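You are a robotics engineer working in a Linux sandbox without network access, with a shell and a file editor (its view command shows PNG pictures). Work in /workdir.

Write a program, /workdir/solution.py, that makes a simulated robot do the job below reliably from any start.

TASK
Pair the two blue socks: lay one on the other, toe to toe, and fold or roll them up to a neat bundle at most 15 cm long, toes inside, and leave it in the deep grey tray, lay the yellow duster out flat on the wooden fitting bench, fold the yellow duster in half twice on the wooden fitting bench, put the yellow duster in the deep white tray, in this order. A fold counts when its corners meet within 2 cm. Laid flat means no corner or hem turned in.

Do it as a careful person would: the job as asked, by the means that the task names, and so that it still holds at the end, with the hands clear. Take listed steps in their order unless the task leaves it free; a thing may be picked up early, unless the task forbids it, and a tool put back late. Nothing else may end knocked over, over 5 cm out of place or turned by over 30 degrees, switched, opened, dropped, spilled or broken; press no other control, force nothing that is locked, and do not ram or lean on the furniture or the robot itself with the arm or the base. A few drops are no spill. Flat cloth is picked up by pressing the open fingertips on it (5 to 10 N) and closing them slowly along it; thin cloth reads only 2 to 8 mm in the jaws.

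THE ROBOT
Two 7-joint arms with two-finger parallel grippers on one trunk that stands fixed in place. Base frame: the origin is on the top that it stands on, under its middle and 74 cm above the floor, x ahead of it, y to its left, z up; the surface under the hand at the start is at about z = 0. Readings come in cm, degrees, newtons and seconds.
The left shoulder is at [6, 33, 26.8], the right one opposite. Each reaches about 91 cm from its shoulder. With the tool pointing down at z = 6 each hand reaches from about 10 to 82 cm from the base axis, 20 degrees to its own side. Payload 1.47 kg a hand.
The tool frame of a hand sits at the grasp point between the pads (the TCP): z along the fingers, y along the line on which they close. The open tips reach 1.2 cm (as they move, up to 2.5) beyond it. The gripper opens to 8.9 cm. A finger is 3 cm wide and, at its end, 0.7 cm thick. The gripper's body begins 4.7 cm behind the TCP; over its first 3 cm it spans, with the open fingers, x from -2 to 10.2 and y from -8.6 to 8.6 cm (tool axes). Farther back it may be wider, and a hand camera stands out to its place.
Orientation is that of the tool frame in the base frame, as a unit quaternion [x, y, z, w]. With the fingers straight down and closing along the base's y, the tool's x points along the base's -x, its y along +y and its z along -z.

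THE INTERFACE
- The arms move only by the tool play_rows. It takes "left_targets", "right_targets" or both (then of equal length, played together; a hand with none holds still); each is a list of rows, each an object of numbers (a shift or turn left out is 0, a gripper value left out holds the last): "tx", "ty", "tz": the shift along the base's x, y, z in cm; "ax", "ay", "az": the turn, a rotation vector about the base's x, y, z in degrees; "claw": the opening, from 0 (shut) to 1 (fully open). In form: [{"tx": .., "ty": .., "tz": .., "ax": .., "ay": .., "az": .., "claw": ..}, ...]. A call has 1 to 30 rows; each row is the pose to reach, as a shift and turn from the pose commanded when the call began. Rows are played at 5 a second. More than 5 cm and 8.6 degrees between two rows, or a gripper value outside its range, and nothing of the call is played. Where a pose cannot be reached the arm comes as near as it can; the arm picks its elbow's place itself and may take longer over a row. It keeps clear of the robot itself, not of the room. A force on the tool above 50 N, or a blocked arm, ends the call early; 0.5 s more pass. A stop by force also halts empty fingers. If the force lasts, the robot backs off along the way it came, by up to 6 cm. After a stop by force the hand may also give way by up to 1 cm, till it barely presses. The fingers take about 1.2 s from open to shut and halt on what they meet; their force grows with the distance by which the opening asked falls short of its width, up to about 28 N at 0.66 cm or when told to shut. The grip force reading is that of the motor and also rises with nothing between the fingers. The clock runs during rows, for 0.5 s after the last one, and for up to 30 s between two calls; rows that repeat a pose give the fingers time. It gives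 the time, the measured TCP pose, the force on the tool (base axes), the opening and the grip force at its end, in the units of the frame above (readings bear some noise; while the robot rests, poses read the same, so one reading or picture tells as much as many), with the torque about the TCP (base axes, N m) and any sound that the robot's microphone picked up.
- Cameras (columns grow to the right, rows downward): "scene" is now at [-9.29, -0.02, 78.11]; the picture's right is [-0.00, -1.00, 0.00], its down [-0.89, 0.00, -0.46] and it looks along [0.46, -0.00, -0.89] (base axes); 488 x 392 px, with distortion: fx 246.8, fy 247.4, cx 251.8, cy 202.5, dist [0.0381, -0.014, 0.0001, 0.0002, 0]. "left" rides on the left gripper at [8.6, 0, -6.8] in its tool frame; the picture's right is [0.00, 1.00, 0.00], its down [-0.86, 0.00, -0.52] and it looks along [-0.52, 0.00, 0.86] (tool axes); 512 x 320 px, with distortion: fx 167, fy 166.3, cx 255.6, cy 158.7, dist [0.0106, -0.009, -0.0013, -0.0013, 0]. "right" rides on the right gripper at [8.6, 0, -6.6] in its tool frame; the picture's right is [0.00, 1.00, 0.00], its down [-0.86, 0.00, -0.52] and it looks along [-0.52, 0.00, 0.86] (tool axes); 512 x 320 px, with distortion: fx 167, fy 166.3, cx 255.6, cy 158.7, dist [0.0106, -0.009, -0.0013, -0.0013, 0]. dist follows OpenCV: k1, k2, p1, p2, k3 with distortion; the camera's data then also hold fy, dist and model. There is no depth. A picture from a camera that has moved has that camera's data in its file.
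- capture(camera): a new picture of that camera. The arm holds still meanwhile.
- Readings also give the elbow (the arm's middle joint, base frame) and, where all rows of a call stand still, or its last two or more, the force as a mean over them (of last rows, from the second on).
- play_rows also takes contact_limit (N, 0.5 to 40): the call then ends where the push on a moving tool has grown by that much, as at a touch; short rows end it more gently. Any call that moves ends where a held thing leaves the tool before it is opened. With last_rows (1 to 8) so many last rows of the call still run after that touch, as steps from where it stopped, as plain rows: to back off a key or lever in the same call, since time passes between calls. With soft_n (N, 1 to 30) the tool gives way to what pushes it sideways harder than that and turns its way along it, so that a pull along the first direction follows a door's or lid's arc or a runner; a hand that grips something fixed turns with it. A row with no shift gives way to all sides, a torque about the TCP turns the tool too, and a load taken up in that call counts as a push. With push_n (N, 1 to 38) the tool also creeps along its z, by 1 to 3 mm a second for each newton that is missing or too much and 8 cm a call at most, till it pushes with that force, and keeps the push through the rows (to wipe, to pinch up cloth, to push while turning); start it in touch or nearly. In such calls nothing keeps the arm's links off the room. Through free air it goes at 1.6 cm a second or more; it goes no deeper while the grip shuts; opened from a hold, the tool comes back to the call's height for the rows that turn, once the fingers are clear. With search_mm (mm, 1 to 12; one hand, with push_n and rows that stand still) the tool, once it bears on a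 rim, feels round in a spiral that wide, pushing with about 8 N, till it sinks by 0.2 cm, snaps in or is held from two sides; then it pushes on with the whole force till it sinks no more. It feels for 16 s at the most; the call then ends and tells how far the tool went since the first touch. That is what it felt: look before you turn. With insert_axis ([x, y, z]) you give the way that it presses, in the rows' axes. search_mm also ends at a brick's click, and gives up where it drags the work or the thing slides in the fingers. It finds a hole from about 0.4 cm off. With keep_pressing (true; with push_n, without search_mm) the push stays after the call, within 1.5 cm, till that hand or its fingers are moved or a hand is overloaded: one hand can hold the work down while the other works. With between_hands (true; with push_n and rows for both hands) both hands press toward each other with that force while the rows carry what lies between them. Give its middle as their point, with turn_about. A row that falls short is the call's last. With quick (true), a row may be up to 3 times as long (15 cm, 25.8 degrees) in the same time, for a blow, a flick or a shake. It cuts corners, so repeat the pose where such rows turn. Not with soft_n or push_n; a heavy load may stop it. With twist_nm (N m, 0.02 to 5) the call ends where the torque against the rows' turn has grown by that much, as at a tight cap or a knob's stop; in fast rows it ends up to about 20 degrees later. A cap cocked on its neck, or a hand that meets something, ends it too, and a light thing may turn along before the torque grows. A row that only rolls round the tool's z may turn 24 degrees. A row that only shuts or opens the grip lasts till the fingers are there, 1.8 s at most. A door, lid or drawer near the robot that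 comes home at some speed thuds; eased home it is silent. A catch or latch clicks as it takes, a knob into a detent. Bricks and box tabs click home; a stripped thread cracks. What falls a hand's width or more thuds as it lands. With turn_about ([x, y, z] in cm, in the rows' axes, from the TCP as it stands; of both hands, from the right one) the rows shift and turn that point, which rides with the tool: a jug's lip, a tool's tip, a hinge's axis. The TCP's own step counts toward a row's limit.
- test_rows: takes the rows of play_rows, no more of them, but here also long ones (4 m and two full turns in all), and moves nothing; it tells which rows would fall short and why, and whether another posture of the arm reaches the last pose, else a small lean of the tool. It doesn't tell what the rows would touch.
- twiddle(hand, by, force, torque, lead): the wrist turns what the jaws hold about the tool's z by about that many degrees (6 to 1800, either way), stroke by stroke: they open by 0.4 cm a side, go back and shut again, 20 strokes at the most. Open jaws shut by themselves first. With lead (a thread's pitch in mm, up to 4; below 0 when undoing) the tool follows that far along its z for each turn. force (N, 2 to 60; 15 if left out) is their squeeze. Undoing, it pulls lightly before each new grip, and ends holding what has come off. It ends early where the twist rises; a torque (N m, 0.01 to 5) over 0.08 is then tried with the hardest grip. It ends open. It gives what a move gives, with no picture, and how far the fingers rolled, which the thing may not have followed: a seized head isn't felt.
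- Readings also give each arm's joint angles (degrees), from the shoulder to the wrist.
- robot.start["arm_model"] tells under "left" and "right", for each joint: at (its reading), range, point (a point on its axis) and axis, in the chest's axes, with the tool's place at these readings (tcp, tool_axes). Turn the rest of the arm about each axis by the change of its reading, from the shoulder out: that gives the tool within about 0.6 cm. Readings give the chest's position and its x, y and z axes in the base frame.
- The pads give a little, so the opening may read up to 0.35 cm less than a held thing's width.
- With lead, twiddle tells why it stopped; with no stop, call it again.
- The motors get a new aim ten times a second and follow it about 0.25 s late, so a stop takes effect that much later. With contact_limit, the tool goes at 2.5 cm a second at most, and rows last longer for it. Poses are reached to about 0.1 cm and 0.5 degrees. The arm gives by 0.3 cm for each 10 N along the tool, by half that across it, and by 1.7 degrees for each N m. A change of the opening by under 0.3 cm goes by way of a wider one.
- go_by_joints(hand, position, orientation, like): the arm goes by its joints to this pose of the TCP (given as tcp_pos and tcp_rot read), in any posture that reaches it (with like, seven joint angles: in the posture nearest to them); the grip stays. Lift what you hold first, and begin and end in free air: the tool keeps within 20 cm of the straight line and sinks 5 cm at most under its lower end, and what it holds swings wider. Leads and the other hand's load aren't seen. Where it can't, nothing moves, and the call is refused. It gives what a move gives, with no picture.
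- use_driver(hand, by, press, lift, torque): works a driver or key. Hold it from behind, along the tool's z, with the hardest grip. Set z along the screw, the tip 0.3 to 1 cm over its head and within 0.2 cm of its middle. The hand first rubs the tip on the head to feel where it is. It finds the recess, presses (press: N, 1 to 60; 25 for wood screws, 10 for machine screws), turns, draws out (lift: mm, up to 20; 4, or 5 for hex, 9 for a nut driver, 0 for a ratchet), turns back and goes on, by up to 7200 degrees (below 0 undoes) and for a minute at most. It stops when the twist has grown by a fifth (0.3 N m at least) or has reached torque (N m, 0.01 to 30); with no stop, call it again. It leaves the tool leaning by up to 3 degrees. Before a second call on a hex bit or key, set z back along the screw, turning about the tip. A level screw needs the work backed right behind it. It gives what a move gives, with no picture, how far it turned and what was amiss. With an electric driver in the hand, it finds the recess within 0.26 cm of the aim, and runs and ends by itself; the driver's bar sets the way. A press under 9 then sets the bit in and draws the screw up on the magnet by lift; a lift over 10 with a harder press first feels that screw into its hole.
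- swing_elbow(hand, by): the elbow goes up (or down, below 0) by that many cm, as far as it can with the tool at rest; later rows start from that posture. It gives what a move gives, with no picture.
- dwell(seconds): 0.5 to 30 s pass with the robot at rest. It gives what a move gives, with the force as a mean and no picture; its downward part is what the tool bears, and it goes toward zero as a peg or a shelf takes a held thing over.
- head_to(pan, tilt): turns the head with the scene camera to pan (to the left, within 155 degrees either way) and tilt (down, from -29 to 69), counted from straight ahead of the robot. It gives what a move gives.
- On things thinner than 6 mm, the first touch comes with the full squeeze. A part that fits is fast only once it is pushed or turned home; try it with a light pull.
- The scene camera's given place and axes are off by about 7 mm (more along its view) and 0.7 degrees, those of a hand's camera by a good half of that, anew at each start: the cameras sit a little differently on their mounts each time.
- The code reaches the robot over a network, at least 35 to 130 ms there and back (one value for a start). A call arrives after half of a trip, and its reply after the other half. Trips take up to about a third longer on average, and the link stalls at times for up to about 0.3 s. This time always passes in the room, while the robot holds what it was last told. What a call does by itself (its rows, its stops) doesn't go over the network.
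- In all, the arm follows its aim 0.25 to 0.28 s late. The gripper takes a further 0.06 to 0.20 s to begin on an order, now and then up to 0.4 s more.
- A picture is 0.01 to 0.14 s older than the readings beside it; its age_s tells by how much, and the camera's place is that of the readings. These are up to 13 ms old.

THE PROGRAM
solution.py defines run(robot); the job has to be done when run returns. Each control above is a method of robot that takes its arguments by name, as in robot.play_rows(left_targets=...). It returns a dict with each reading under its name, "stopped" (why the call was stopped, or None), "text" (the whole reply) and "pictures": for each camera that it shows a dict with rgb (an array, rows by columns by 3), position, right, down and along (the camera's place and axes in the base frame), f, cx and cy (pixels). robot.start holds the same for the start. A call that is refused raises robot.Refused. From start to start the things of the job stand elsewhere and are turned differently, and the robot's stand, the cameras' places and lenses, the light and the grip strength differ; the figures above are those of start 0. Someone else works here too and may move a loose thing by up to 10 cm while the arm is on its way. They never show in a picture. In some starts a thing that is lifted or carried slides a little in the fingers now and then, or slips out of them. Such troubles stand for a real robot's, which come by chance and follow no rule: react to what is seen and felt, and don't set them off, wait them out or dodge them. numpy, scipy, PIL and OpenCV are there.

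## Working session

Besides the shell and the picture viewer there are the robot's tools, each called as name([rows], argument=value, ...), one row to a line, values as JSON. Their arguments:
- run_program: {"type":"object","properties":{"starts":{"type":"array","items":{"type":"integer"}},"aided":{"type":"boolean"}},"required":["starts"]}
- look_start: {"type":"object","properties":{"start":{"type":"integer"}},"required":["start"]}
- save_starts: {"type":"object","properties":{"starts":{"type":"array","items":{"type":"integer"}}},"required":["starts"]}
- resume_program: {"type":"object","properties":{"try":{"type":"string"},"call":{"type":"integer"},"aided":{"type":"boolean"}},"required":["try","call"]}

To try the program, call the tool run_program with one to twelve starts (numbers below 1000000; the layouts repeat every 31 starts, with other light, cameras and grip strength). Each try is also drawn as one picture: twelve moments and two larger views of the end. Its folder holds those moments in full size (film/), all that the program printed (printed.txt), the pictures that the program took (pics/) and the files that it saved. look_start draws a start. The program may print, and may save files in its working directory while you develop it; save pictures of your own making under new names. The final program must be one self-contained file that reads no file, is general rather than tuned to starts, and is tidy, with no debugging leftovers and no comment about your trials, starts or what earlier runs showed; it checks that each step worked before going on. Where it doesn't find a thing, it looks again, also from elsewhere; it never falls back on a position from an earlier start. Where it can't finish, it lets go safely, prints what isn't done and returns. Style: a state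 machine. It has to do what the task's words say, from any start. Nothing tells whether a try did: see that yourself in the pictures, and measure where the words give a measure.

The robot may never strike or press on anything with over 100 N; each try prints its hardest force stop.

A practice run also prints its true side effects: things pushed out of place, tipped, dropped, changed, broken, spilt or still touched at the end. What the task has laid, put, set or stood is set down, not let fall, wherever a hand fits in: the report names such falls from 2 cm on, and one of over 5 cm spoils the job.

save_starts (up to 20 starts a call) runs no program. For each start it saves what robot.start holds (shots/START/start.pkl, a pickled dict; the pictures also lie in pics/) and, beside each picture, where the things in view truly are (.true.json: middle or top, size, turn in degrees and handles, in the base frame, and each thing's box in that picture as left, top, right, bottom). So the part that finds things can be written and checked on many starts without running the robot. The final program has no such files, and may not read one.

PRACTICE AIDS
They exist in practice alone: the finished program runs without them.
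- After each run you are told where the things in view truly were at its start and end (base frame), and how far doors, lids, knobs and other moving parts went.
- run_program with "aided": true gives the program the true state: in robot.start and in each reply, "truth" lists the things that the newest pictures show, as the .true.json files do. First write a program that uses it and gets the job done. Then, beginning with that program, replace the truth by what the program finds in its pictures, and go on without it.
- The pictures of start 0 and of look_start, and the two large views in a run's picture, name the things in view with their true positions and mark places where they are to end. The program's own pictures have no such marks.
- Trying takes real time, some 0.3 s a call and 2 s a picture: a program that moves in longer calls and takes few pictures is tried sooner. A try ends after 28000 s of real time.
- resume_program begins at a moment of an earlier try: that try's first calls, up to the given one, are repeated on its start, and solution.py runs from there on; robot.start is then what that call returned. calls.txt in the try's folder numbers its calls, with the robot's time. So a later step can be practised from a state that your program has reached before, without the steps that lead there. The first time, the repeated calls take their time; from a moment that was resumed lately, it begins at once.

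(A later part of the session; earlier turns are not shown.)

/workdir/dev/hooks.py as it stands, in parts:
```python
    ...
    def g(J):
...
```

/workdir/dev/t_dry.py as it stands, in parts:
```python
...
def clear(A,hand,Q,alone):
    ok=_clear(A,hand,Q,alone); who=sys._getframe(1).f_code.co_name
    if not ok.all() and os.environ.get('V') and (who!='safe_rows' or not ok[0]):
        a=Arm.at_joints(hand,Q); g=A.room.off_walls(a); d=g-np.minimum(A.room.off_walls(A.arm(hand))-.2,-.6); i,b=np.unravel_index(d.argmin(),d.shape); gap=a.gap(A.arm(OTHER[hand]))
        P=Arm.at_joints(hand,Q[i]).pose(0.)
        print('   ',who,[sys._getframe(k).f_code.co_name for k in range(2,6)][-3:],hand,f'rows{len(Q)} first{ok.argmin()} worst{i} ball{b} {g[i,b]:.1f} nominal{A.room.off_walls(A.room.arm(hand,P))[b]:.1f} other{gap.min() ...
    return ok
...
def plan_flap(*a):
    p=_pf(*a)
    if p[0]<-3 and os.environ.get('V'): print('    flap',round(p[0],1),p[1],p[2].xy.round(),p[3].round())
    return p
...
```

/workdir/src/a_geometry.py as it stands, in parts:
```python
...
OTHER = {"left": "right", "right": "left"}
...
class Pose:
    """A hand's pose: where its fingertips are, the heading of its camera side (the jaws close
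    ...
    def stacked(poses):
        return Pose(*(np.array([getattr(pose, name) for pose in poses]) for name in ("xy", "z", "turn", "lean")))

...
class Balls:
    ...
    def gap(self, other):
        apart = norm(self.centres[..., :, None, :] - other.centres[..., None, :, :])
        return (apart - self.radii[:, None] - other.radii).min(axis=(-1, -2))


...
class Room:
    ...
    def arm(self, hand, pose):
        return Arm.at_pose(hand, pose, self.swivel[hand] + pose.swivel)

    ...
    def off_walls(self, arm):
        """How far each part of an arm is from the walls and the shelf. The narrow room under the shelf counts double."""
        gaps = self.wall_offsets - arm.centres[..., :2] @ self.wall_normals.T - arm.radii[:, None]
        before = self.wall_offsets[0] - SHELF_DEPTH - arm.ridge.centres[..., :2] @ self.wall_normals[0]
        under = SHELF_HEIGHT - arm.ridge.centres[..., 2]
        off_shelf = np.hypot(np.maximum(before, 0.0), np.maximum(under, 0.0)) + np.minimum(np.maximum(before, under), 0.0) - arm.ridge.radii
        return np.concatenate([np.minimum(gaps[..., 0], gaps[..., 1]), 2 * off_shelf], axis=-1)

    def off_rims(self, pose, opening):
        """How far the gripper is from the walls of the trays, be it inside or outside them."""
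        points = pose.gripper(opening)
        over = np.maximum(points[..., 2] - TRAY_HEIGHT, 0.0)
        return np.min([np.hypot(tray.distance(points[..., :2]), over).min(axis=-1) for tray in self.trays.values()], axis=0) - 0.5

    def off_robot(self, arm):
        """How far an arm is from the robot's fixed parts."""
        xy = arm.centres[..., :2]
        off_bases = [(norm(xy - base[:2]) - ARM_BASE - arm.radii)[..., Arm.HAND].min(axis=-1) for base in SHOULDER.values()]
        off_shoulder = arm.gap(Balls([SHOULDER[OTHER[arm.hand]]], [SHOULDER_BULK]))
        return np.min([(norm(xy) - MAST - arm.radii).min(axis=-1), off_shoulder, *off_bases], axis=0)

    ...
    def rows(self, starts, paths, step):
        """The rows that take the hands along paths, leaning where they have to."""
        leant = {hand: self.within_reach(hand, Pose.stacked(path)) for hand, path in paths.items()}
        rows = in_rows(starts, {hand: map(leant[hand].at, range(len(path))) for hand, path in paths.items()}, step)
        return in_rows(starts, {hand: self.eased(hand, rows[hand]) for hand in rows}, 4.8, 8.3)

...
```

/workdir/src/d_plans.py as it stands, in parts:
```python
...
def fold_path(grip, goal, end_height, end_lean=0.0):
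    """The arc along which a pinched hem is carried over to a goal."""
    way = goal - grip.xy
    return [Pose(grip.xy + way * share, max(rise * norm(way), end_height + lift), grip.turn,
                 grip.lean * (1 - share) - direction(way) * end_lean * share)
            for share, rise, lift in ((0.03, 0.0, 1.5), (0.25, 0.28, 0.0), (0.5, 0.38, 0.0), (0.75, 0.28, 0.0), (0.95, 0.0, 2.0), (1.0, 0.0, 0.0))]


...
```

```bash
cd /workdir; python - <<'E'
s=open('dev/t_dry.py').read()
s=s.replace("    if p[0]<-3 and os.environ.get('V'): print('    flap',round(p[0],1),p[1],p[2].xy.round(),p[3].round())","""    if p[0]<float(os.environ.get('F',-3)) and os.environ.get('V'):
        R,f=a[:2]; h,g,goal=p[1:]; rows=Pose.stacked(R.rows({h:g},{h:fold_path(g,goal,f.height,f.lean)},4.)[h]); arm=R.arm(h,rows)
        print('    flap',round(p[0],1),h,g.xy.round(),goal.round(),'rims %.1f lim %.1f wall %.1f robot %.1f idle %.1f'%(R.off_rims(replace(g,lean=a[3]*8),f.opening),arm.limits.min(),R.off_walls(arm).min(),R.off_robot(arm).min(),arm.gap(R.idle[OTHER[h]]).min()),R.home['right'].xy.round(),R.home['right'].swivel)""")
open('dev/t_dry.py','w').write(s)
E
(V=1 F=-1 python dev/t_dry.py 3 5 12 > /tmp/d0.txt 2>&1 &  V=1 F=-1 python dev/t_dry.py 21 25 > /tmp/d1.txt 2>&1; wait); cat /tmp/d0.txt /tmp/d1.txt | uniq | cut -c1-250 | awk '!s[$0]++'
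```

```text
    flap -5.6 left [45. 37.] [62. 19.] rims 0.1 lim 1.2 wall 2.6 robot 18.1 idle 23.7 [ 34. -25.] 0.0
    safe_rows ['feel', 'feel', 'spread_duster'] right rows3 first0 worst2 ball11 -1.7 nominal5.8 other7.2 sw15>13 [119.  13. -66.  93.] [120.  11. -66.  95.] [31. 11.] 30 [-0. -0.]
3 25 cpu8 sw64 el4 
    flap -9.1 left [56. 48.] [72. 30.] rims -0.3 lim 0.0 wall 7.5 robot 23.4 idle 28.3 [ 34. -25.] 0.0
    flap -6.7 left [78. 36.] [68. 19.] rims 25.3 lim 1.1 wall 5.6 robot 21.9 idle 27.8 [ 34. -25.] 0.0
5 25 cpu8 sw61 el2 
    flap -9.6 left [52. 44.] [69. 26.] rims -0.4 lim 0.4 wall 5.9 robot 22.6 idle 26.8 [ 34. -25.] 0.0
    safe_rows ['glide', 'fold_over', 'fold_in_quarter'] left rows4 first0 worst1 ball8 15.8 nominal15.8 other-2.2 sw3>2 [ 52.  15.  11. 128.] [ 51.  10.  12. 126.] [28. -9.] 8 [ 0. -0.]
    safe_rows ['glide', 'travel', 'look'] left rows2 first0 worst0 ball8 15.8 nominal15.8 other-2.1 sw3>2 [ 52.  15.  11. 128.] [ 51.  11.  12. 127.] [28. -9.] 7 [0. 0.]
12 25 cpu6 sw36 el2 fold_in_half {range: 0.3} | fold_in_quarter !an arm would touch something | look !an arm would touch something | fold_in_half {range: 0.3} | fold_in_quarter !an arm would touch something | look !an arm would touch something
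    flap -8.3 left [45. 37.] [62. 19.] rims -0.2 lim 1.2 wall 2.6 robot 18.1 idle 23.7 [ 34. -25.] 0.0
21 25 cpu4 sw41 el1 
    flap -10.9 left [52. 44.] [69. 26.] rims -0.5 lim 0.4 wall 5.9 robot 22.6 idle 26.8 [ 34. -25.] 0.0
25 25 cpu6 sw42 el2 fold_in_half {range: 0.9} | fold_in_quarter {range: 0.9} | fold_in_half {range: 0.9} | fold_in_quarter {range: 0.9}
```

```bash
cd /workdir; sed -i 's/P.xy.round(),round(P.z),P.lean.round())/P.xy.round(),round(P.z),P.lean.round(),"O",A.pose(OTHER[hand]).xy.round(),A.joints(OTHER[hand]).round(),A.room.arm(hand,P).gap(A.room.idle[OTHER[hand]]).round(1),round(A.pose(hand).roll(hand)))/' dev/t_dry.py; V=1 F=0 python dev/t_dry.py 12 | cut -c1-330
```

```text
    flap -9.6 left [52. 44.] [69. 26.] rims -0.4 lim 0.4 wall 5.9 robot 22.6 idle 26.8 [ 34. -25.] 0.0
    flap -0.6 left [59. 29.] [74. 25.] rims 10.6 lim 0.9 wall 9.3 robot 22.0 idle 29.3 [ 34. -25.] 0.0
    flap -0.2 right [ 26. -11.] [31.  8.] rims 27.8 lim 7.9 wall 10.9 robot 1.5 idle 14.1 [ 34. -25.] 0.0
    flap -0.1 left [32. 12.] [27. -7.] rims 7.7 lim 9.9 wall 17.6 robot 8.4 idle 2.1 [ 34. -25.] 0.0
    flap -0.1 left [33. 12.] [28. -7.] rims 8.2 lim 10.7 wall 16.6 robot 8.0 idle 1.6 [ 34. -25.] 0.0
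    safe_rows ['glide', 'fold_over', 'fold_in_quarter'] left rows4 first0 worst1 ball8 15.8 nominal15.8 other-2.2 sw3>2 [ 52.  15.  11. 128.] [ 51.  10.  12. 126.] [28. -9.] 8 [ 0. -0.] O [ 34. -25.] [ 157.   35. -141.  159.   27.   53.  -21.] -1.7 48
    safe_rows ['glide', 'travel', 'look'] left rows2 first0 worst0 ball8 15.8 nominal15.8 other-2.1 sw3>2 [ 52.  15.  11. 128.] [ 51.  11.  12. 127.] [28. -9.] 7 [0. 0.] O [ 34. -25.] [ 157.   35. -141.  159.   27.   53.  -21.] -1.5 48
    safe_rows ['glide', 'travel', 'look'] left rows2 first0 worst0 ball8 15.8 nominal15.8 other-2.1 sw3>2 [ 52.  15.  11. 128.] [ 51.  11.  12. 127.] [28. -9.] 7 [0. 0.] O [ 34. -25.] [ 157.   35. -141.  159.   27.   53.  -21.] -1.5 48
    flap -0.2 right [ 26. -11.] [31.  8.] rims 27.8 lim 7.9 wall 10.9 robot 1.5 idle 14.1 [ 34. -25.] 0.0
    flap -0.1 left [32. 12.] [27. -7.] rims 7.7 lim 9.9 wall 17.6 robot 8.4 idle 2.1 [ 34. -25.] 0.0
    flap -0.1 left [33. 12.] [28. -7.] rims 8.2 lim 10.7 wall 16.6 robot 8.0 idle 1.6 [ 34. -25.] 0.0
    safe_rows ['glide', 'fold_over', 'fold_in_quarter'] left rows4 first0 worst1 ball8 15.8 nominal15.8 other-2.2 sw3>2 [ 52.  15.  11. 128.] [ 51.  10.  12. 126.] [28. -9.] 8 [ 0. -0.] O [ 34. -25.] [ 157.   35. -141.  159.   27.   53.  -21.] -1.7 48
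    safe_rows ['glide', 'travel', 'look'] left rows2 first0 worst0 ball8 15.8 nominal15.8 other-2.1 sw3>2 [ 52.  15.  11. 128.] [ 51.  11.  12. 127.] [28. -9.] 7 [0. 0.] O [ 34. -25.] [ 157.   35. -141.  159.   27.   53.  -21.] -1.5 48
    safe_rows ['glide', 'travel', 'look'] left rows2 first0 worst0 ball8 15.8 nominal15.8 other-2.1 sw3>2 [ 52.  15.  11. 128.] [ 51.  11.  12. 127.] [28. -9.] 7 [0. 0.] O [ 34. -25.] [ 157.   35. -141.  159.   27.   53.  -21.] -1.5 48
12 25 cpu6 sw36 el2 fold_in_half {range: 0.3} | fold_in_quarter !an arm would touch something | look !an arm would touch something | fold_in_half {range: 0.3} | fold_in_quarter !an arm would touch something | look !an arm would touch something
```

```bash
cd /workdir; cp -r src src_v7 2>/dev/null; wc src/*.py; ls; ls dev; ls runs
```

```text
   535   3482  27756 src/a_geometry.py
   373   2321  19905 src/b_vision.py
   295   1775  16383 src/c_arms.py
   385   2998  22535 src/d_plans.py
   403   2350  22743 src/e_job.py
    22     92    879 src/z_run.py
  2013  13018 110201 total
__pycache__
dev
pics
runs
shots
solution.py
src
src_v1
src_v2
src_v3
src_v4
src_v5
src_v6
src_v7
start0
view
base.py
build.sh
calib.pkl
calib_fit.py
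cam.py
d1.py
d2.py
drive.py
e1.py
e10.py
e11.py
e12.py
e13.py
e14.py
e15.py
e16.py
e17.py
e18.py
e19.py
e2.py
e3.py
e4.py
e5.py
e6.py
e7.py
e8.py
e9.py
fake.py
hooks.py
kin.py
lay.py
lays.py
lc.sh
lg.sh
mkrooms.py
plan.txt
queue.txt
rep.py
rooms.json
sheet.py
t1.py
t_block.py
t_cal.py
t_cal2.py
t_dry.py
t_f1.py
t_f1r.py
t_f2.py
t_f2r.py
t_home.py
t_hub.py
t_ik.py
t_kin.py
t_parts.py
t_plan.py
t_q.py
t_sc.py
t_shelf.py
t_shelf2.py
t_spread.py
t_st.py
t_swivel.py
t_toes.py
t_x.py
t_xs.py
tail.py
v_all.py
v_lays.py
v_look.py
v_peek.py
v_q.py
v_raw.py
v_sites.py
v_socks.py
v_x.py
v_zmax.py
004_start0
005_start0
005_start31
005_start4
005_start62
006_start13
006_start3
007_start0
007_start124
007_start155
007_start186
007_start217
007_start248
007_start279
007_start31
007_start310
007_start341
007_start62
007_start93
008_start0
008_start124
008_start155
008_start186
008_start217
008_start31
008_start62
008_start93
009_start0
009_start124
009_start155
009_start186
009_start217
009_start31
009_start62
009_start93
010_start126
010_start157
010_start188
010_start2
010_start219
010_start250
010_start281
010_start312
010_start33
010_start343
010_start64
010_start95
011_start19
012_start2
014_start250
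014_start64
015_start224
015_start7
016_start100
016_start131
016_start162
016_start193
016_start224
016_start255
016_start286
016_start317
016_start348
016_start38
016_start69
016_start7
017_start7
018_start0
018_start10
018_start13
018_start14
018_start16
018_start2
018_start25
018_start27
018_start38
018_start4
018_start8
018_start9
019_start27
020_start0
020_start13
020_start27
020_start5
021_start0
021_start13
021_start5
022_start0
022_start13
022_start14
022_start2
022_start21
022_start24
022_start5
022_start7
023_start0
023_start13
023_start14
023_start24
023_start5
023_start7
024_start0
025_start0
026_start0
026_start1
026_start14
026_start16
026_start19
026_start2
026_start24
026_start3
026_start30
026_start5
026_start7
026_start9
027_start0
027_start1
027_start14
027_start16
027_start19
027_start2
027_start24
027_start3
027_start30
027_start5
027_start7
027_start9
028_start0
028_start1
028_start10
028_start11
028_start13
028_start15
028_start2
028_start20
028_start24
028_start3
028_start5
028_start8
029_start0
029_start1
029_start11
029_start14
029_start15
029_start19
029_start20
029_start30
029_start4
029_start7
029_start8
029_start9
030_start372
030_start373
030_start376
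030_start379
030_start380
030_start381
030_start383
030_start386
030_start387
030_start391
030_start392
030_start402
031_start403
031_start404
031_start407
031_start410
031_start411
031_start412
031_start414
031_start417
031_start418
031_start422
031_start423
031_start433
```

```bash
cd /workdir; cat src/a_geometry.py
```

```text
"""Pairs the blue socks and puts them in the grey tray, then lays out the yellow duster, folds it
twice and puts it in the white tray.

Lengths are in cm and angles in degrees, in the robot's base frame; the bench top is at z = 0.
"""
from collections import Counter
from contextlib import suppress
from dataclasses import dataclass, field, replace
from itertools import chain, permutations, product, repeat

import cv2
import numpy as np
from scipy import ndimage
from scipy.optimize import least_squares
from scipy.spatial.transform import Rotation

HANDS = ("left", "right")
OTHER = {"left": "right", "right": "left"}
SHOULDER = {"left": np.array([6.0, 33.0, 26.8]), "right": np.array([6.0, -33.0, 26.8])}
OPEN = 8.89                 # widest opening of the jaws
CAMERA_IN_TOOL = np.array([8.6, 0.0, -6.7])
CAMERA_AXES = np.array([[0.0, 1.0, 0.0], [-0.855, 0.0, -0.518], [-0.518, 0.0, 0.855]])     # right, down, along
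UPPER_ARM, FOREARM = np.array([29.3, 5.25]), np.array([34.25, -7.75])       # along each one's axis and across it
HAND_LENGTH = 27.2          # from the shut fingertips back to the flange
WRIST_OFFSET = 7.6          # from the flange across to the wrist joint
WRIST_SPAN = (16.5, 63.4)   # usable distances of the wrist joint from the shoulder
JOINT_RANGE = np.array([[-175, -116, -175, -3, -175, -95, -175], [175, 118, 175, 181, 175, 178, 175]])
SHELF_HEIGHT, SHELF_DEPTH = 61.5, 24.0      # of the shelf on the wall behind the bench
ARM_BASE, SHOULDER_BULK, MAST = 8.5, 11.0, 4.0      # radii of an arm's base, of its shoulder and of the head's mast
ROLL_LIMIT = 162.0          # of the last joint, in plans
UP = np.array([0.0, 0.0, 1.0])
SWIVEL = 25.0               # by which an elbow is swung from straight up where it needs room
STOP = 0.8                  # what a stop on the way counts against a cm that an arm lacks of free room
SIGN = {"left": 1.0, "right": -1.0}
CLEAR = 11.0                # height at which the fingertips pass over everything on the bench
FINGER_END = 0.7            # thickness of a fingertip
TRAY_SIDE, TRAY_HEIGHT, TRAY_FLOOR = 20.0, 4.6, 0.4


class Setback(Exception):
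    """A step went wrong in a way that a new look and another attempt may mend."""


class NoWay(Setback):
    """A move was refused; nothing has moved."""


def best(options):
    """The option with the highest score, which is its first entry."""
    option = max(options, key=lambda option: option[0], default=None)
    if option is None:
        raise Setback("there is no way to take the cloth")
    return option


# --------------------------------------------------------------------------------------------
# Plane geometry and poses
# --------------------------------------------------------------------------------------------

def unit(angle):
    return np.stack([np.cos(np.radians(angle)), np.sin(np.radians(angle))], -1)


def heading(v):
    return np.degrees(np.arctan2(v[..., 1], v[..., 0]))


def wrap(angle, around=0.0, period=360.0):
    return (angle - around + period / 2) % period - period / 2 + around


def dot(a, b):
    return np.einsum("...i,...i", a, b)


def norm(v):
    return np.sqrt(dot(v, v))


def direction(v):
    return v / np.maximum(norm(v), 1e-9)[..., None]


def left_of(v):
    return np.stack([-v[..., 1], v[..., 0]], -1)


def cross(a, b):
    return a[..., 0] * b[..., 1] - a[..., 1] * b[..., 0]


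def normal(a, b):
    """The cross product in space."""
    return a[..., [1, 2, 0]] * b[..., [2, 0, 1]] - a[..., [2, 0, 1]] * b[..., [1, 2, 0]]


def mixed(a, b, angle):
    """The direction that lies at an angle from a toward b."""
    angle = np.radians(angle)[..., None]
    return a * np.cos(angle) + b * np.sin(angle)


def angle_about(axis, a, b):
    return np.degrees(np.arctan2(dot(normal(a, b), axis), dot(a, b) - dot(a, axis) * dot(b, axis)))


def turned(v, angle):
    c, s = unit(angle)
    return np.asarray(v) @ np.array([[c, s], [-s, c]])


def raised(xy, z):
    xy, z = np.broadcast_arrays(xy, np.asarray(z)[..., None])
    return np.concatenate([xy, z[..., :1]], -1)


def fit_line(points):
    """Middle and direction of the best line through points, pointing from the first to the last."""
    middle = points.mean(axis=0)
    along = np.linalg.svd(points - middle, full_matrices=False)[2][0]
    return middle, along if along @ (points[-1] - points[0]) >= 0 else -along


def meet(a, b):
    """Where two lines, each given as (point, direction), cross."""
    slope = cross(a[1], b[1])
    return a[0] + a[1] * cross(b[0] - a[0], b[1]) / (slope if abs(slope) > 1e-6 else 1e-6)


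def finger_length(opening):
    """How far the fingertips reach beyond the TCP: they swing forward as they close."""
    return 5.5 * np.sqrt(1 - (0.6448 - (OPEN - opening) / 11) ** 2) - 3.0


@dataclass
class Pose:
    """A hand's pose: where its fingertips are, the heading of its camera side (the jaws close
    across that), and the heading and angle by which the fingers lean from straight down."""
    xy: np.ndarray
    z: float
    turn: float
    lean: np.ndarray = field(default_factory=lambda: np.zeros(2))
    swivel: float = 0.0     # by which the elbow is swung to the left of its usual place

    def rotation(self):
        tilt = Rotation.from_rotvec([self.lean[1], -self.lean[0], 0.0], degrees=True)
        return tilt * Rotation.from_euler("yz", [180.0, self.turn - 180.0], degrees=True)

    def axes(self):
        """The directions of the camera side, of the jaws' closing and of the fingers. The fields may be arrays."""
        way, (cos, sin) = direction(self.lean), np.moveaxis(unit(norm(self.lean)), -1, 0)
        level = [raised(v + way * (dot(v, way) * (cos - 1))[..., None], dot(v, way) * sin) for v in (unit(self.turn), unit(self.turn + 90))]
        return *level, raised(way * sin[..., None], -cos)

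    def gripper(self, opening):
        """Points on the outside of the fingers and on the lower edges of the gripper's body."""
        back = np.arange(0.0, 7.1, 0.7)
        out = np.minimum(opening / 2 + FINGER_END + 0.53 * back, 8.6)
        points = [(x, side * y, -b) for x in (-1.5, 1.5) for side in (-1, 1) for y, b in zip(out, back)]
        points += [(x, y, -4.7 - finger_length(opening)) for x in np.linspace(-2.0, 10.2, 6) for y in (-3.5, 0.0, 3.5)]
        return raised(self.xy, self.z)[..., None, :] + np.array(points) @ np.stack(np.broadcast_arrays(*self.axes()), -2)

    def tcp(self, opening):
        return raised(self.xy, self.z) - finger_length(opening) * self.axes()[2]

    def toward(self, other, share):
        return Pose(self.xy + (other.xy - self.xy) * share, self.z + (other.z - self.z) * share,
                    self.turn + (other.turn - self.turn) * share, self.lean + (other.lean - self.lean) * share)

    def at(self, index):
        """One pose or several out of a pose whose fields are arrays."""
        shape = np.broadcast_shapes(self.xy.shape[:-1], np.shape(self.z), np.shape(self.turn), self.lean.shape[:-1])
        xy, lean = (np.broadcast_to(v, shape + (2,))[index] for v in (self.xy, self.lean))
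        z, turn, swivel = (np.broadcast_to(v, shape)[index] for v in (self.z, self.turn, self.swivel))
        return Pose(xy, z, turn, lean, swivel)

    def roll(self, hand):
        """Roughly how far the hand is turned from having its camera side away from the shoulder."""
        return self.turn - heading(self.xy - SHOULDER[hand][:2])

    def shifted(self, by=(0.0, 0.0), up=0.0):
        return replace(self, xy=self.xy + by, z=self.z + up)

    @staticmethod
    def stacked(poses):
        return Pose(*(np.array([getattr(pose, name) for pose in poses]) for name in ("xy", "z", "turn", "lean")))

    @staticmethod
    def of_tool(tcp, rotation, opening):
        fingers = rotation.apply([0.0, 0.0, 1.0])
        lean = direction(fingers[:2]) * np.degrees(np.arccos(np.clip(-fingers[2], -1, 1)))
        upright = Rotation.from_rotvec([-lean[1], lean[0], 0.0], degrees=True) * rotation
        tip = tcp + fingers * finger_length(opening)
        return Pose(tip[:2], float(tip[2]), heading(upright.apply([1.0, 0.0, 0.0])), lean)


@dataclass
class Box:
    """A rectangle on the bench."""
    centre: np.ndarray
    angle: float
    size: np.ndarray

    def local(self, xy):
        return turned(xy - self.centre, -self.angle)

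    def distance(self, xy):
        """How far points are outside it; below zero inside."""
        beyond = np.abs(self.local(xy)) - self.size / 2
        return norm(np.maximum(beyond, 0.0)) + np.minimum(beyond.max(axis=-1), 0.0)

    def corners(self):
        return self.centre + turned(np.array([[1, 1], [-1, 1], [-1, -1], [1, -1]]) * self.size / 2, self.angle)

    @staticmethod
    def around(points):
        """The least rectangle round points, with its long side first."""
        centre, size, angle = cv2.minAreaRect(np.asarray(points, np.float32))
        return Box(np.array(centre), angle + 90 * (size[0] < size[1]), np.array(sorted(size, reverse=True)))


class Balls:
    """Balls that cover something. Their centres may have leading axes, for many places at once."""

    def __init__(self, centres, radii):
        self.centres, self.radii = np.asarray(centres, float), np.asarray(radii, float)

    def gap(self, other):
        apart = norm(self.centres[..., :, None, :] - other.centres[..., None, :, :])
        return (apart - self.radii[:, None] - other.radii).min(axis=(-1, -2))


class Arm(Balls):
    """An arm in one posture or many. It is given by the directions of its upper arm, of the elbow's
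    hinge, of its forearm and from the wrist joint to the flange, and by the tool's axes."""
    RADII = np.array([8.8, 6.7, 6.5, 5.0, 6.0, 5.5, 10.5, 7.5, 4.5, 5.0, 5.0])
    RIDGE_RADII = np.array([6.0, 6.0, 5.2, 5.0, 5.0, 5.5, 5.0])
    HAND = slice(-3, None)

    def __init__(self, hand, upper, hinge, fore, offset, tool):
        self.hand, self.upper, self.hinge, self.fore, self.offset, self.tool = hand, upper, hinge, fore, offset, tool
        camera, across, fingers = tool
        elbow = self.elbow = SHOULDER[hand] + UPPER_ARM[0] * upper + UPPER_ARM[1] * normal(hinge, upper)
        wrist = self.wrist = elbow + FOREARM[0] * fore + FOREARM[1] * normal(hinge, fore)
        flange = self.flange = wrist + WRIST_OFFSET * offset
        self.tip = flange + HAND_LENGTH * fingers
        body, hub, tube = self.tip - 9.5 * fingers, elbow - 9.0 * hinge, wrist - 24.3 * fore
        parts = [SHOULDER[hand] + 15.5 * upper, elbow - 8.0 * hinge, elbow + 1.5 * hinge, *(wrist - back * fore for back in (28.0, 21.0, 11.0)),
                 wrist, flange, body + 8.6 * camera, body + 3.0 * across, body - 3.0 * across]
        ridge = [*(hub + (tube - hub) * share for share in (0.4, 0.7, 1.0)), wrist - 16.0 * fore, wrist - 8.0 * fore, wrist, flange]
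        super().__init__(np.stack(np.broadcast_arrays(*parts), -2), self.RADII)
        self.ridge = Balls(np.stack(np.broadcast_arrays(*ridge), -2), self.RIDGE_RADII)     # a closer fit of its highest parts
        self.limits = np.inf        # how far it is from the ends of its reach

    @staticmethod
    def at_joints(hand, joints):
        x, y, z = np.eye(3)
        links = []
        for number, angle in enumerate(np.moveaxis(joints, -1, 0)):
            if number % 2:
                z, x = mixed(z, x, angle), mixed(x, z, -angle)
            else:
                x, y = mixed(x, y, -SIGN[hand] * angle), mixed(y, x, SIGN[hand] * angle)
            links.append((x, y, z))
        arm = Arm(hand, links[2][2], links[3][1], links[3][2], -links[5][0], (-x, -y, z))
        arm.joint_axes = [y if number % 2 else -SIGN[hand] * z for number, (_, y, z) in enumerate(links)]
        return arm

    @staticmethod
    def at_pose(hand, pose, swivel):
        """The arm whose elbow is swung from straight up to the left by an angle."""
        tool = pose.axes()
        flange = raised(pose.xy, pose.z) - HAND_LENGTH * tool[2] - SHOULDER[hand]
        knuckle = normal(UP, flange)
        for _ in range(3):
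            offset = direction(normal(tool[2], knuckle))
            wrist = flange - WRIST_OFFSET * offset
            span, line = norm(wrist), direction(wrist)
            left = direction(normal(UP, line))
            hinge = mixed(left, normal(left, line), swivel)
            rise, fall = (np.degrees(np.arccos(np.clip((a ** 2 + span ** 2 - b ** 2) / (2 * a * span), -1, 1)))
                          for a, b in permutations([norm(UPPER_ARM), norm(FOREARM)]))
            upper, fore = (mixed(line, normal(line, hinge), angle) for angle in (heading(UPPER_ARM) + rise, heading(FOREARM) - fall))
            knuckle = normal(fore, tool[2])
            knuckle = knuckle * dot(knuckle, hinge)[..., None] + 0.02 * hinge
        arm = Arm(hand, upper, hinge, fore, offset, tool)
        roll = wrap(angle_about(tool[2], tool[0], offset), pose.roll(hand))
        arm.limits = np.min(np.broadcast_arrays(span - WRIST_SPAN[0], WRIST_SPAN[1] - span, (ROLL_LIMIT - np.abs(roll)) / 3,
                                                dot(wrist[..., :2], direction(flange[..., :2])) - 3.0), axis=0)
        return arm

    def swivel(self):
        line = direction(self.wrist - SHOULDER[self.hand])
        return angle_about(line, self.hinge, normal(UP, line))

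    def joints(self):
        """The two sets of joint angles for it, with the shoulder bent forward and backward."""
        sign, (camera, _, fingers) = -SIGN[self.hand], self.tool
        knuckle, sets = normal(self.offset, fingers), []
        for way in (1, -1):
            pivot = direction(normal(UP, self.upper)) * way
            turns = ((sign * UP, np.array([0.0, 1.0, 0.0]), pivot), (pivot, UP, self.upper), (sign * self.upper, pivot, self.hinge),
                     (self.hinge, self.upper, self.fore), (sign * self.fore, self.hinge, knuckle), (knuckle, self.fore, fingers),
                     (sign * fingers, self.offset, camera))
            sets.append(np.stack([angle_about(*turn) for turn in turns], -1))
        return wrap(np.array(sets), JOINT_RANGE.mean(axis=0))

    def pose(self, opening):
        return Pose.of_tool(self.tip - finger_length(0.0) * self.tool[2], Rotation.from_matrix(self.tool).inv(), opening)


def in_range(joints):
    """By how many degrees postures are within the joints' ranges."""
    return np.minimum(joints - JOINT_RANGE[0], JOINT_RANGE[1] - joints).min(axis=-1)


def follow(hand, joints, poses, opening):
    """The joint angles at which an arm passes poses when it moves its joints as little as it can."""
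    def least_step(jacobian, error):
        return np.degrees(jacobian @ np.linalg.solve(jacobian.T @ jacobian + 1e-4 * np.eye(6), error))

    passed = []
    for pose in poses:
        tcp, rotation = pose.tcp(opening), pose.rotation()
        for _ in range(2):
            arm = Arm.at_joints(hand, joints)
            now, axes = arm.tip - finger_length(0.0) * arm.tool[2], np.array(arm.joint_axes)
            levers = now - np.array([SHOULDER[hand]] * 3 + [arm.elbow, arm.wrist, arm.wrist, arm.flange])
            jacobian = np.hstack([normal(axes, levers) / 100, axes])
            error = np.r_[(tcp - now) / 100, (rotation * Rotation.from_matrix(arm.tool)).as_rotvec()]
            step = least_step(jacobian, error)
            stuck = np.clip(joints + step, *JOINT_RANGE) != joints + step
            joints = np.clip(joints + (least_step(jacobian * ~stuck[:, None], error) if stuck.any() else step), *JOINT_RANGE)
        passed.append(joints)
    return np.array(passed)


class Room:
    """The bench, the walls that may stand along it, the trays on it, and how the arms best keep clear of these."""

    def __init__(self, bench):
        self.bench = bench
        self.trays = {}
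        normals = unit(bench.angle + np.arange(4) * 90.0)
        offsets = normals @ bench.centre + np.tile(bench.size / 2, 2)
        back = 1 if offsets[1] > offsets[3] else 3
        right_end = 0 if normals[0, 1] < normals[2, 1] else 2
        self.wall_normals = normals[[back, right_end]]
        self.wall_offsets = np.maximum(offsets[[back, right_end]], self.wall_normals @ SHOULDER["right"][:2] + Arm.RADII[0] + 0.7)
        self.swivel = {hand: self.best_swivel(hand) for hand in HANDS}
        self.home = {hand: self.aside(hand) for hand in HANDS}
        self.idle = {hand: self.arm(hand, self.home[hand]) for hand in HANDS}

    def best_swivel(self, hand):
        """An elbow that would stand under the shelf is kept swung away from the wall, and any other straight up."""
        under_shelf = self.wall_offsets[0] - SHOULDER[hand][:2] @ self.wall_normals[0] < SHELF_DEPTH + 15.0
        return -SWIVEL * np.sign(self.wall_normals[0, 1]) * under_shelf

    def arm(self, hand, pose):
        return Arm.at_pose(hand, pose, self.swivel[hand] + pose.swivel)

    def aside(self, hand, box=None, other=None):
        """Where an idle hand waits: far to its own side, and clear of a box at which the other arm looks."""
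        bearing, reach, swivel = (v.ravel() for v in np.meshgrid(SIGN[hand] * np.arange(-45.0, 61.0, 5.0), np.arange(29.0, 62.0, 2.0), (0.0, SWIVEL)))
        poses = Pose(SHOULDER[hand][:2] + reach[:, None] * unit(bearing), CLEAR, bearing, swivel=swivel)
        arm = self.arm(hand, poses)
        score = SIGN[hand] * poses.xy[:, 1] - reach - swivel / 3 + 30 * np.minimum(self.clearance(arm), 1.0)
        if box:
            score += 8 * np.minimum(box.distance(poses.xy), 10.0) + 30 * np.minimum(arm.gap(other), 3.0)
        return poses.at(score.argmax())

    def off_obstacles(self, xy):
        """How far points of the bench top are from the trays and the robot's own feet."""
        feet = [norm(xy - foot[:2]) - 7.5 for foot in (*SHOULDER.values(), np.zeros(2))]
        return np.min(feet + [tray.distance(xy) for tray in self.trays.values()], axis=0)

    def free(self, xy):
        """How far points are inside the clear part of the bench top."""
        return np.minimum(-self.bench.distance(xy), self.off_obstacles(xy))

    def off_walls(self, arm):
        """How far each part of an arm is from the walls and the shelf. The narrow room under the shelf counts double."""
        gaps = self.wall_offsets - arm.centres[..., :2] @ self.wall_normals.T - arm.radii[:, None]
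        before = self.wall_offsets[0] - SHELF_DEPTH - arm.ridge.centres[..., :2] @ self.wall_normals[0]
        under = SHELF_HEIGHT - arm.ridge.centres[..., 2]
        off_shelf = np.hypot(np.maximum(before, 0.0), np.maximum(under, 0.0)) + np.minimum(np.maximum(before, under), 0.0) - arm.ridge.radii
        return np.concatenate([np.minimum(gaps[..., 0], gaps[..., 1]), 2 * off_shelf], axis=-1)

    def off_rims(self, pose, opening):
        """How far the gripper is from the walls of the trays, be it inside or outside them."""
        points = pose.gripper(opening)
        over = np.maximum(points[..., 2] - TRAY_HEIGHT, 0.0)
        return np.min([np.hypot(tray.distance(points[..., :2]), over).min(axis=-1) for tray in self.trays.values()], axis=0) - 0.5

    def off_robot(self, arm):
        """How far an arm is from the robot's fixed parts."""
        xy = arm.centres[..., :2]
        off_bases = [(norm(xy - base[:2]) - ARM_BASE - arm.radii)[..., Arm.HAND].min(axis=-1) for base in SHOULDER.values()]
        off_shoulder = arm.gap(Balls([SHOULDER[OTHER[arm.hand]]], [SHOULDER_BULK]))
        return np.min([(norm(xy) - MAST - arm.radii).min(axis=-1), off_shoulder, *off_bases], axis=0)

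    def clearance(self, arm):
        """The room, in cm, that an arm has left to its own limits, the robot and the walls."""
        return np.minimum(arm.limits, np.minimum(self.off_walls(arm).min(axis=-1), self.off_robot(arm)))

    def margin(self, hand, pose, alone=False):
        """An arm's clearance at poses, and when it works alone also that to the other arm at home."""
        arm = self.arm(hand, pose)
        return np.minimum(self.clearance(arm), arm.gap(self.idle[OTHER[hand]])) if alone else self.clearance(arm)

    def leaning(self, hand, pose, alone=False):
        """The least extra lean, away from the shoulder or toward it, that brings poses within
        reach, and the margin that they have with it."""
        margin = np.array(self.margin(hand, pose))
        lean, short = np.array(pose.at(...).lean), margin < 0
        if short.any():
            tight, extras = pose.at(short), np.r_[0.0, np.outer((5, 10, 15, 20, 26, 32, 38, 45), (1, -1)).ravel()][:, None]
            leans = tight.lean + extras[..., None] * direction(tight.xy - SHOULDER[hand][:2])
            margins = self.margin(hand, replace(tight, lean=leans))
            pick = np.argmax(np.minimum(margins, 0.0) + (margins >= 0) - np.abs(extras) / 50 - 99 * (norm(leans) > 55), axis=0), range(short.sum())
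            lean[short], margin[short] = leans[pick], margins[pick]
        return lean, self.margin(hand, replace(pose, lean=lean), alone) if alone else margin

    def within_reach(self, hand, pose):
        return replace(pose, lean=self.leaning(hand, pose)[0])

    def eased(self, hand, rows):
        """Rows of poses with a smoothly changing extra lean where they would be out of reach."""
        poses = Pose.stacked(rows)
        if self.margin(hand, poses).min() >= 0:
            return rows
        extras = np.arange(-60.0, 61.0, 5.0)
        leans = poses.lean[:, None] + extras[:, None] * direction(poses.xy - SHOULDER[hand][:2])[:, None]
        margins = self.margin(hand, Pose(poses.xy[:, None], poses.z[:, None], poses.turn[:, None], leans))
        costs = 10 * np.maximum(0.3 - margins, 0.0) + np.abs(extras) / 100 + np.maximum(norm(leans) - 55.0, 0.0)
        change = np.abs(extras[:, None] - extras)
        change = np.where(change <= 10, change ** 2 / 500, np.inf)
        total, origins = np.where(extras == 0, 0.0, np.inf), []
        for cost in costs:
            origins.append((total + change).argmin(axis=1))
            total = (total + change).min(axis=1) + cost
        picks = [(total + np.abs(extras) / 10).argmin()]
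        for origin in origins[:0:-1]:
            picks.append(origin[picks[-1]])
        return [replace(row, lean=lean[pick]) for row, lean, pick in zip(rows, leans, picks[::-1])]

    def rows(self, starts, paths, step):
        """The rows that take the hands along paths, leaning where they have to."""
        leant = {hand: self.within_reach(hand, Pose.stacked(path)) for hand, path in paths.items()}
        rows = in_rows(starts, {hand: map(leant[hand].at, range(len(path))) for hand, path in paths.items()}, step)
        return in_rows(starts, {hand: self.eased(hand, rows[hand]) for hand in rows}, 4.8, 8.3)

    def ease_of(self, starts, paths):
        """How well one hand or both can follow paths: zero at best, and far below where they cannot."""
        rows = {hand: Pose.stacked(rows) for hand, rows in self.rows(starts, paths, 4.0).items()}
        scores = [6 * min(self.margin(hand, poses, alone=len(rows) == 1).min(), 0.0) - norm(poses.lean).max() / 30 for hand, poses in rows.items()]
        if len(rows) == 2:
            scores.append(self.apart(rows).min() - 2.0)
        return min(scores)

    def apart(self, poses):
        """The gap between the two arms at their poses."""
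        return self.arm("left", poses["left"]).gap(self.arm("right", poses["right"]))

    def postures(self, hand, pose, opening):
        """The sets of joint angles with which an arm takes a pose."""
        sets = self.arm(hand, pose).joints()
        usable = in_range(sets) >= min(in_range(sets).max(), 4.0)
        return np.array([follow(hand, joints, [pose], opening)[0] for joints in sets[usable]])

    def cramp(self, hand, starts, ends, other):
        """How cramped moves by the joints are: near zero for a short one through free air."""
        arm = Arm.at_joints(hand, sweep(starts, ends))
        first, last = arm.tip[..., :1, :], arm.tip[..., -1:, :]
        bow, gaps = norm(arm.tip - sweep(first[..., 0, :], last[..., 0, :])), arm.gap(other)
        sag = np.maximum(np.minimum(first, last)[..., 2] - 3.0, CLEAR - 2.0) - arm.tip[..., 2]
        others = np.stack([1.0 - self.off_robot(arm), 2.5 - gaps, (8.0 - gaps) / 30, (bow - 16.0) / 2, sag], -1)
        lacks = np.maximum(np.concatenate([1.0 - self.off_walls(arm), others], -1), 0.0)
        beyond_ends = np.maximum(lacks - sweep(lacks[..., 0, :], lacks[..., -1, :]), 0.0)
        return (beyond_ends + lacks / 4).sum(axis=(-1, -2)) + np.abs(ends - starts).max(axis=-1) / 400

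    def stops(self, hand, z, roll):
        """Roomy postures by way of which an arm may travel."""
        bearing, reach, swivel = (v.ravel() for v in np.meshgrid(SIGN[hand] * np.arange(-90.0, 61.0, 15.0), np.arange(29.0, 70.0, 8.0), (-30.0, 0.0, 30.0)))
        arm = Arm.at_pose(hand, Pose(SHOULDER[hand][:2] + reach[:, None] * unit(bearing), z, bearing + roll), swivel)
        sets = arm.joints()
        return sets[(self.clearance(arm) > 0.5) & (in_range(sets) > 4.0)]

    def route(self, hand, start, ends, other):
        """The least cramped way from a posture to one of several, direct or with one or two stops: its cramp and its postures."""
        backward = 0.5 * (ends[:, 1] < 0) * (self.swivel[hand] != 0)        # from there the elbow would rise on the way out
        direct = self.cramp(hand, start, ends, other) + backward
        ways = [(direct.min(), [ends[direct.argmin()]])]
        if direct.min() > 2 * STOP:
            z = max(Arm.at_joints(hand, np.array([start, ends[0]])).tip[:, 2].min(), CLEAR)
            stops = self.stops(hand, z, np.clip(SIGN[hand] * (start[6] + ends[0, 6]) / 2, -140.0, 140.0))
            out, onward = self.cramp(hand, start, stops, other) + STOP, self.cramp(hand, stops[:, None], ends, other) + backward
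            end, onward = ends[onward.argmin(axis=1)], onward.min(axis=1)
            ways += [(out[i] + onward[i], [stops[i], end[i]]) for i in np.argsort(out + onward)[:1]]
            if min(cramp for cramp, _ in ways) > 4 * STOP:
                i, j = (v.ravel() for v in np.meshgrid(np.argsort(out)[:16], np.argsort(onward)[:16]))
                total = out[i] + self.cramp(hand, stops[i], stops[j], other) + STOP + onward[j]
                ways += [(total[k], [stops[i[k]], stops[j[k]], end[j[k]]]) for k in np.argsort(total)[:1]]
        return min(ways, key=lambda way: way[0])


def sweep(start, end):
    """Evenly spaced steps from start to end, along a new axis before the last."""
    return start[..., None, :] + (end - start)[..., None, :] * np.linspace(0.0, 1.0, 15)[:, None]


def in_rows(starts, paths, step, most_swing=7.8):
    """Paths cut into rows of step cm at most, so that both hands pass their poses together."""
    rows = {hand: [] for hand in paths}
    for goals in zip(*paths.values()):
        goals, count = dict(zip(paths, goals)), 1
        for hand, goal in goals.items():
            swing = np.hypot(goal.turn - starts[hand].turn, norm(goal.lean - starts[hand].lean))
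            way = norm(goal.tcp(0.0) - starts[hand].tcp(0.0))
            count = max(count, int(np.ceil(way / step)), int(np.ceil(swing / most_swing)))
        for hand, goal in goals.items():
            rows[hand] += [starts[hand].toward(goal, k / count) for k in range(1, count + 1)]
        starts = goals
    return rows


def unwound(hand, pose):
    """The same pose with its turn counted so that the wrist is not rolled past its stop."""
    return replace(pose, turn=pose.turn + wrap(pose.roll(hand)) - pose.roll(hand))


def by_finger(xy, z, side, turn, tilt, opening):
    """The pose that has the finger on one side at a place, and higher than the other by a tilt."""
    cos, sin = unit(tilt)
    return Pose(xy - side * cos * opening / 2, z - sin * opening / 2, turn, side * tilt)
```

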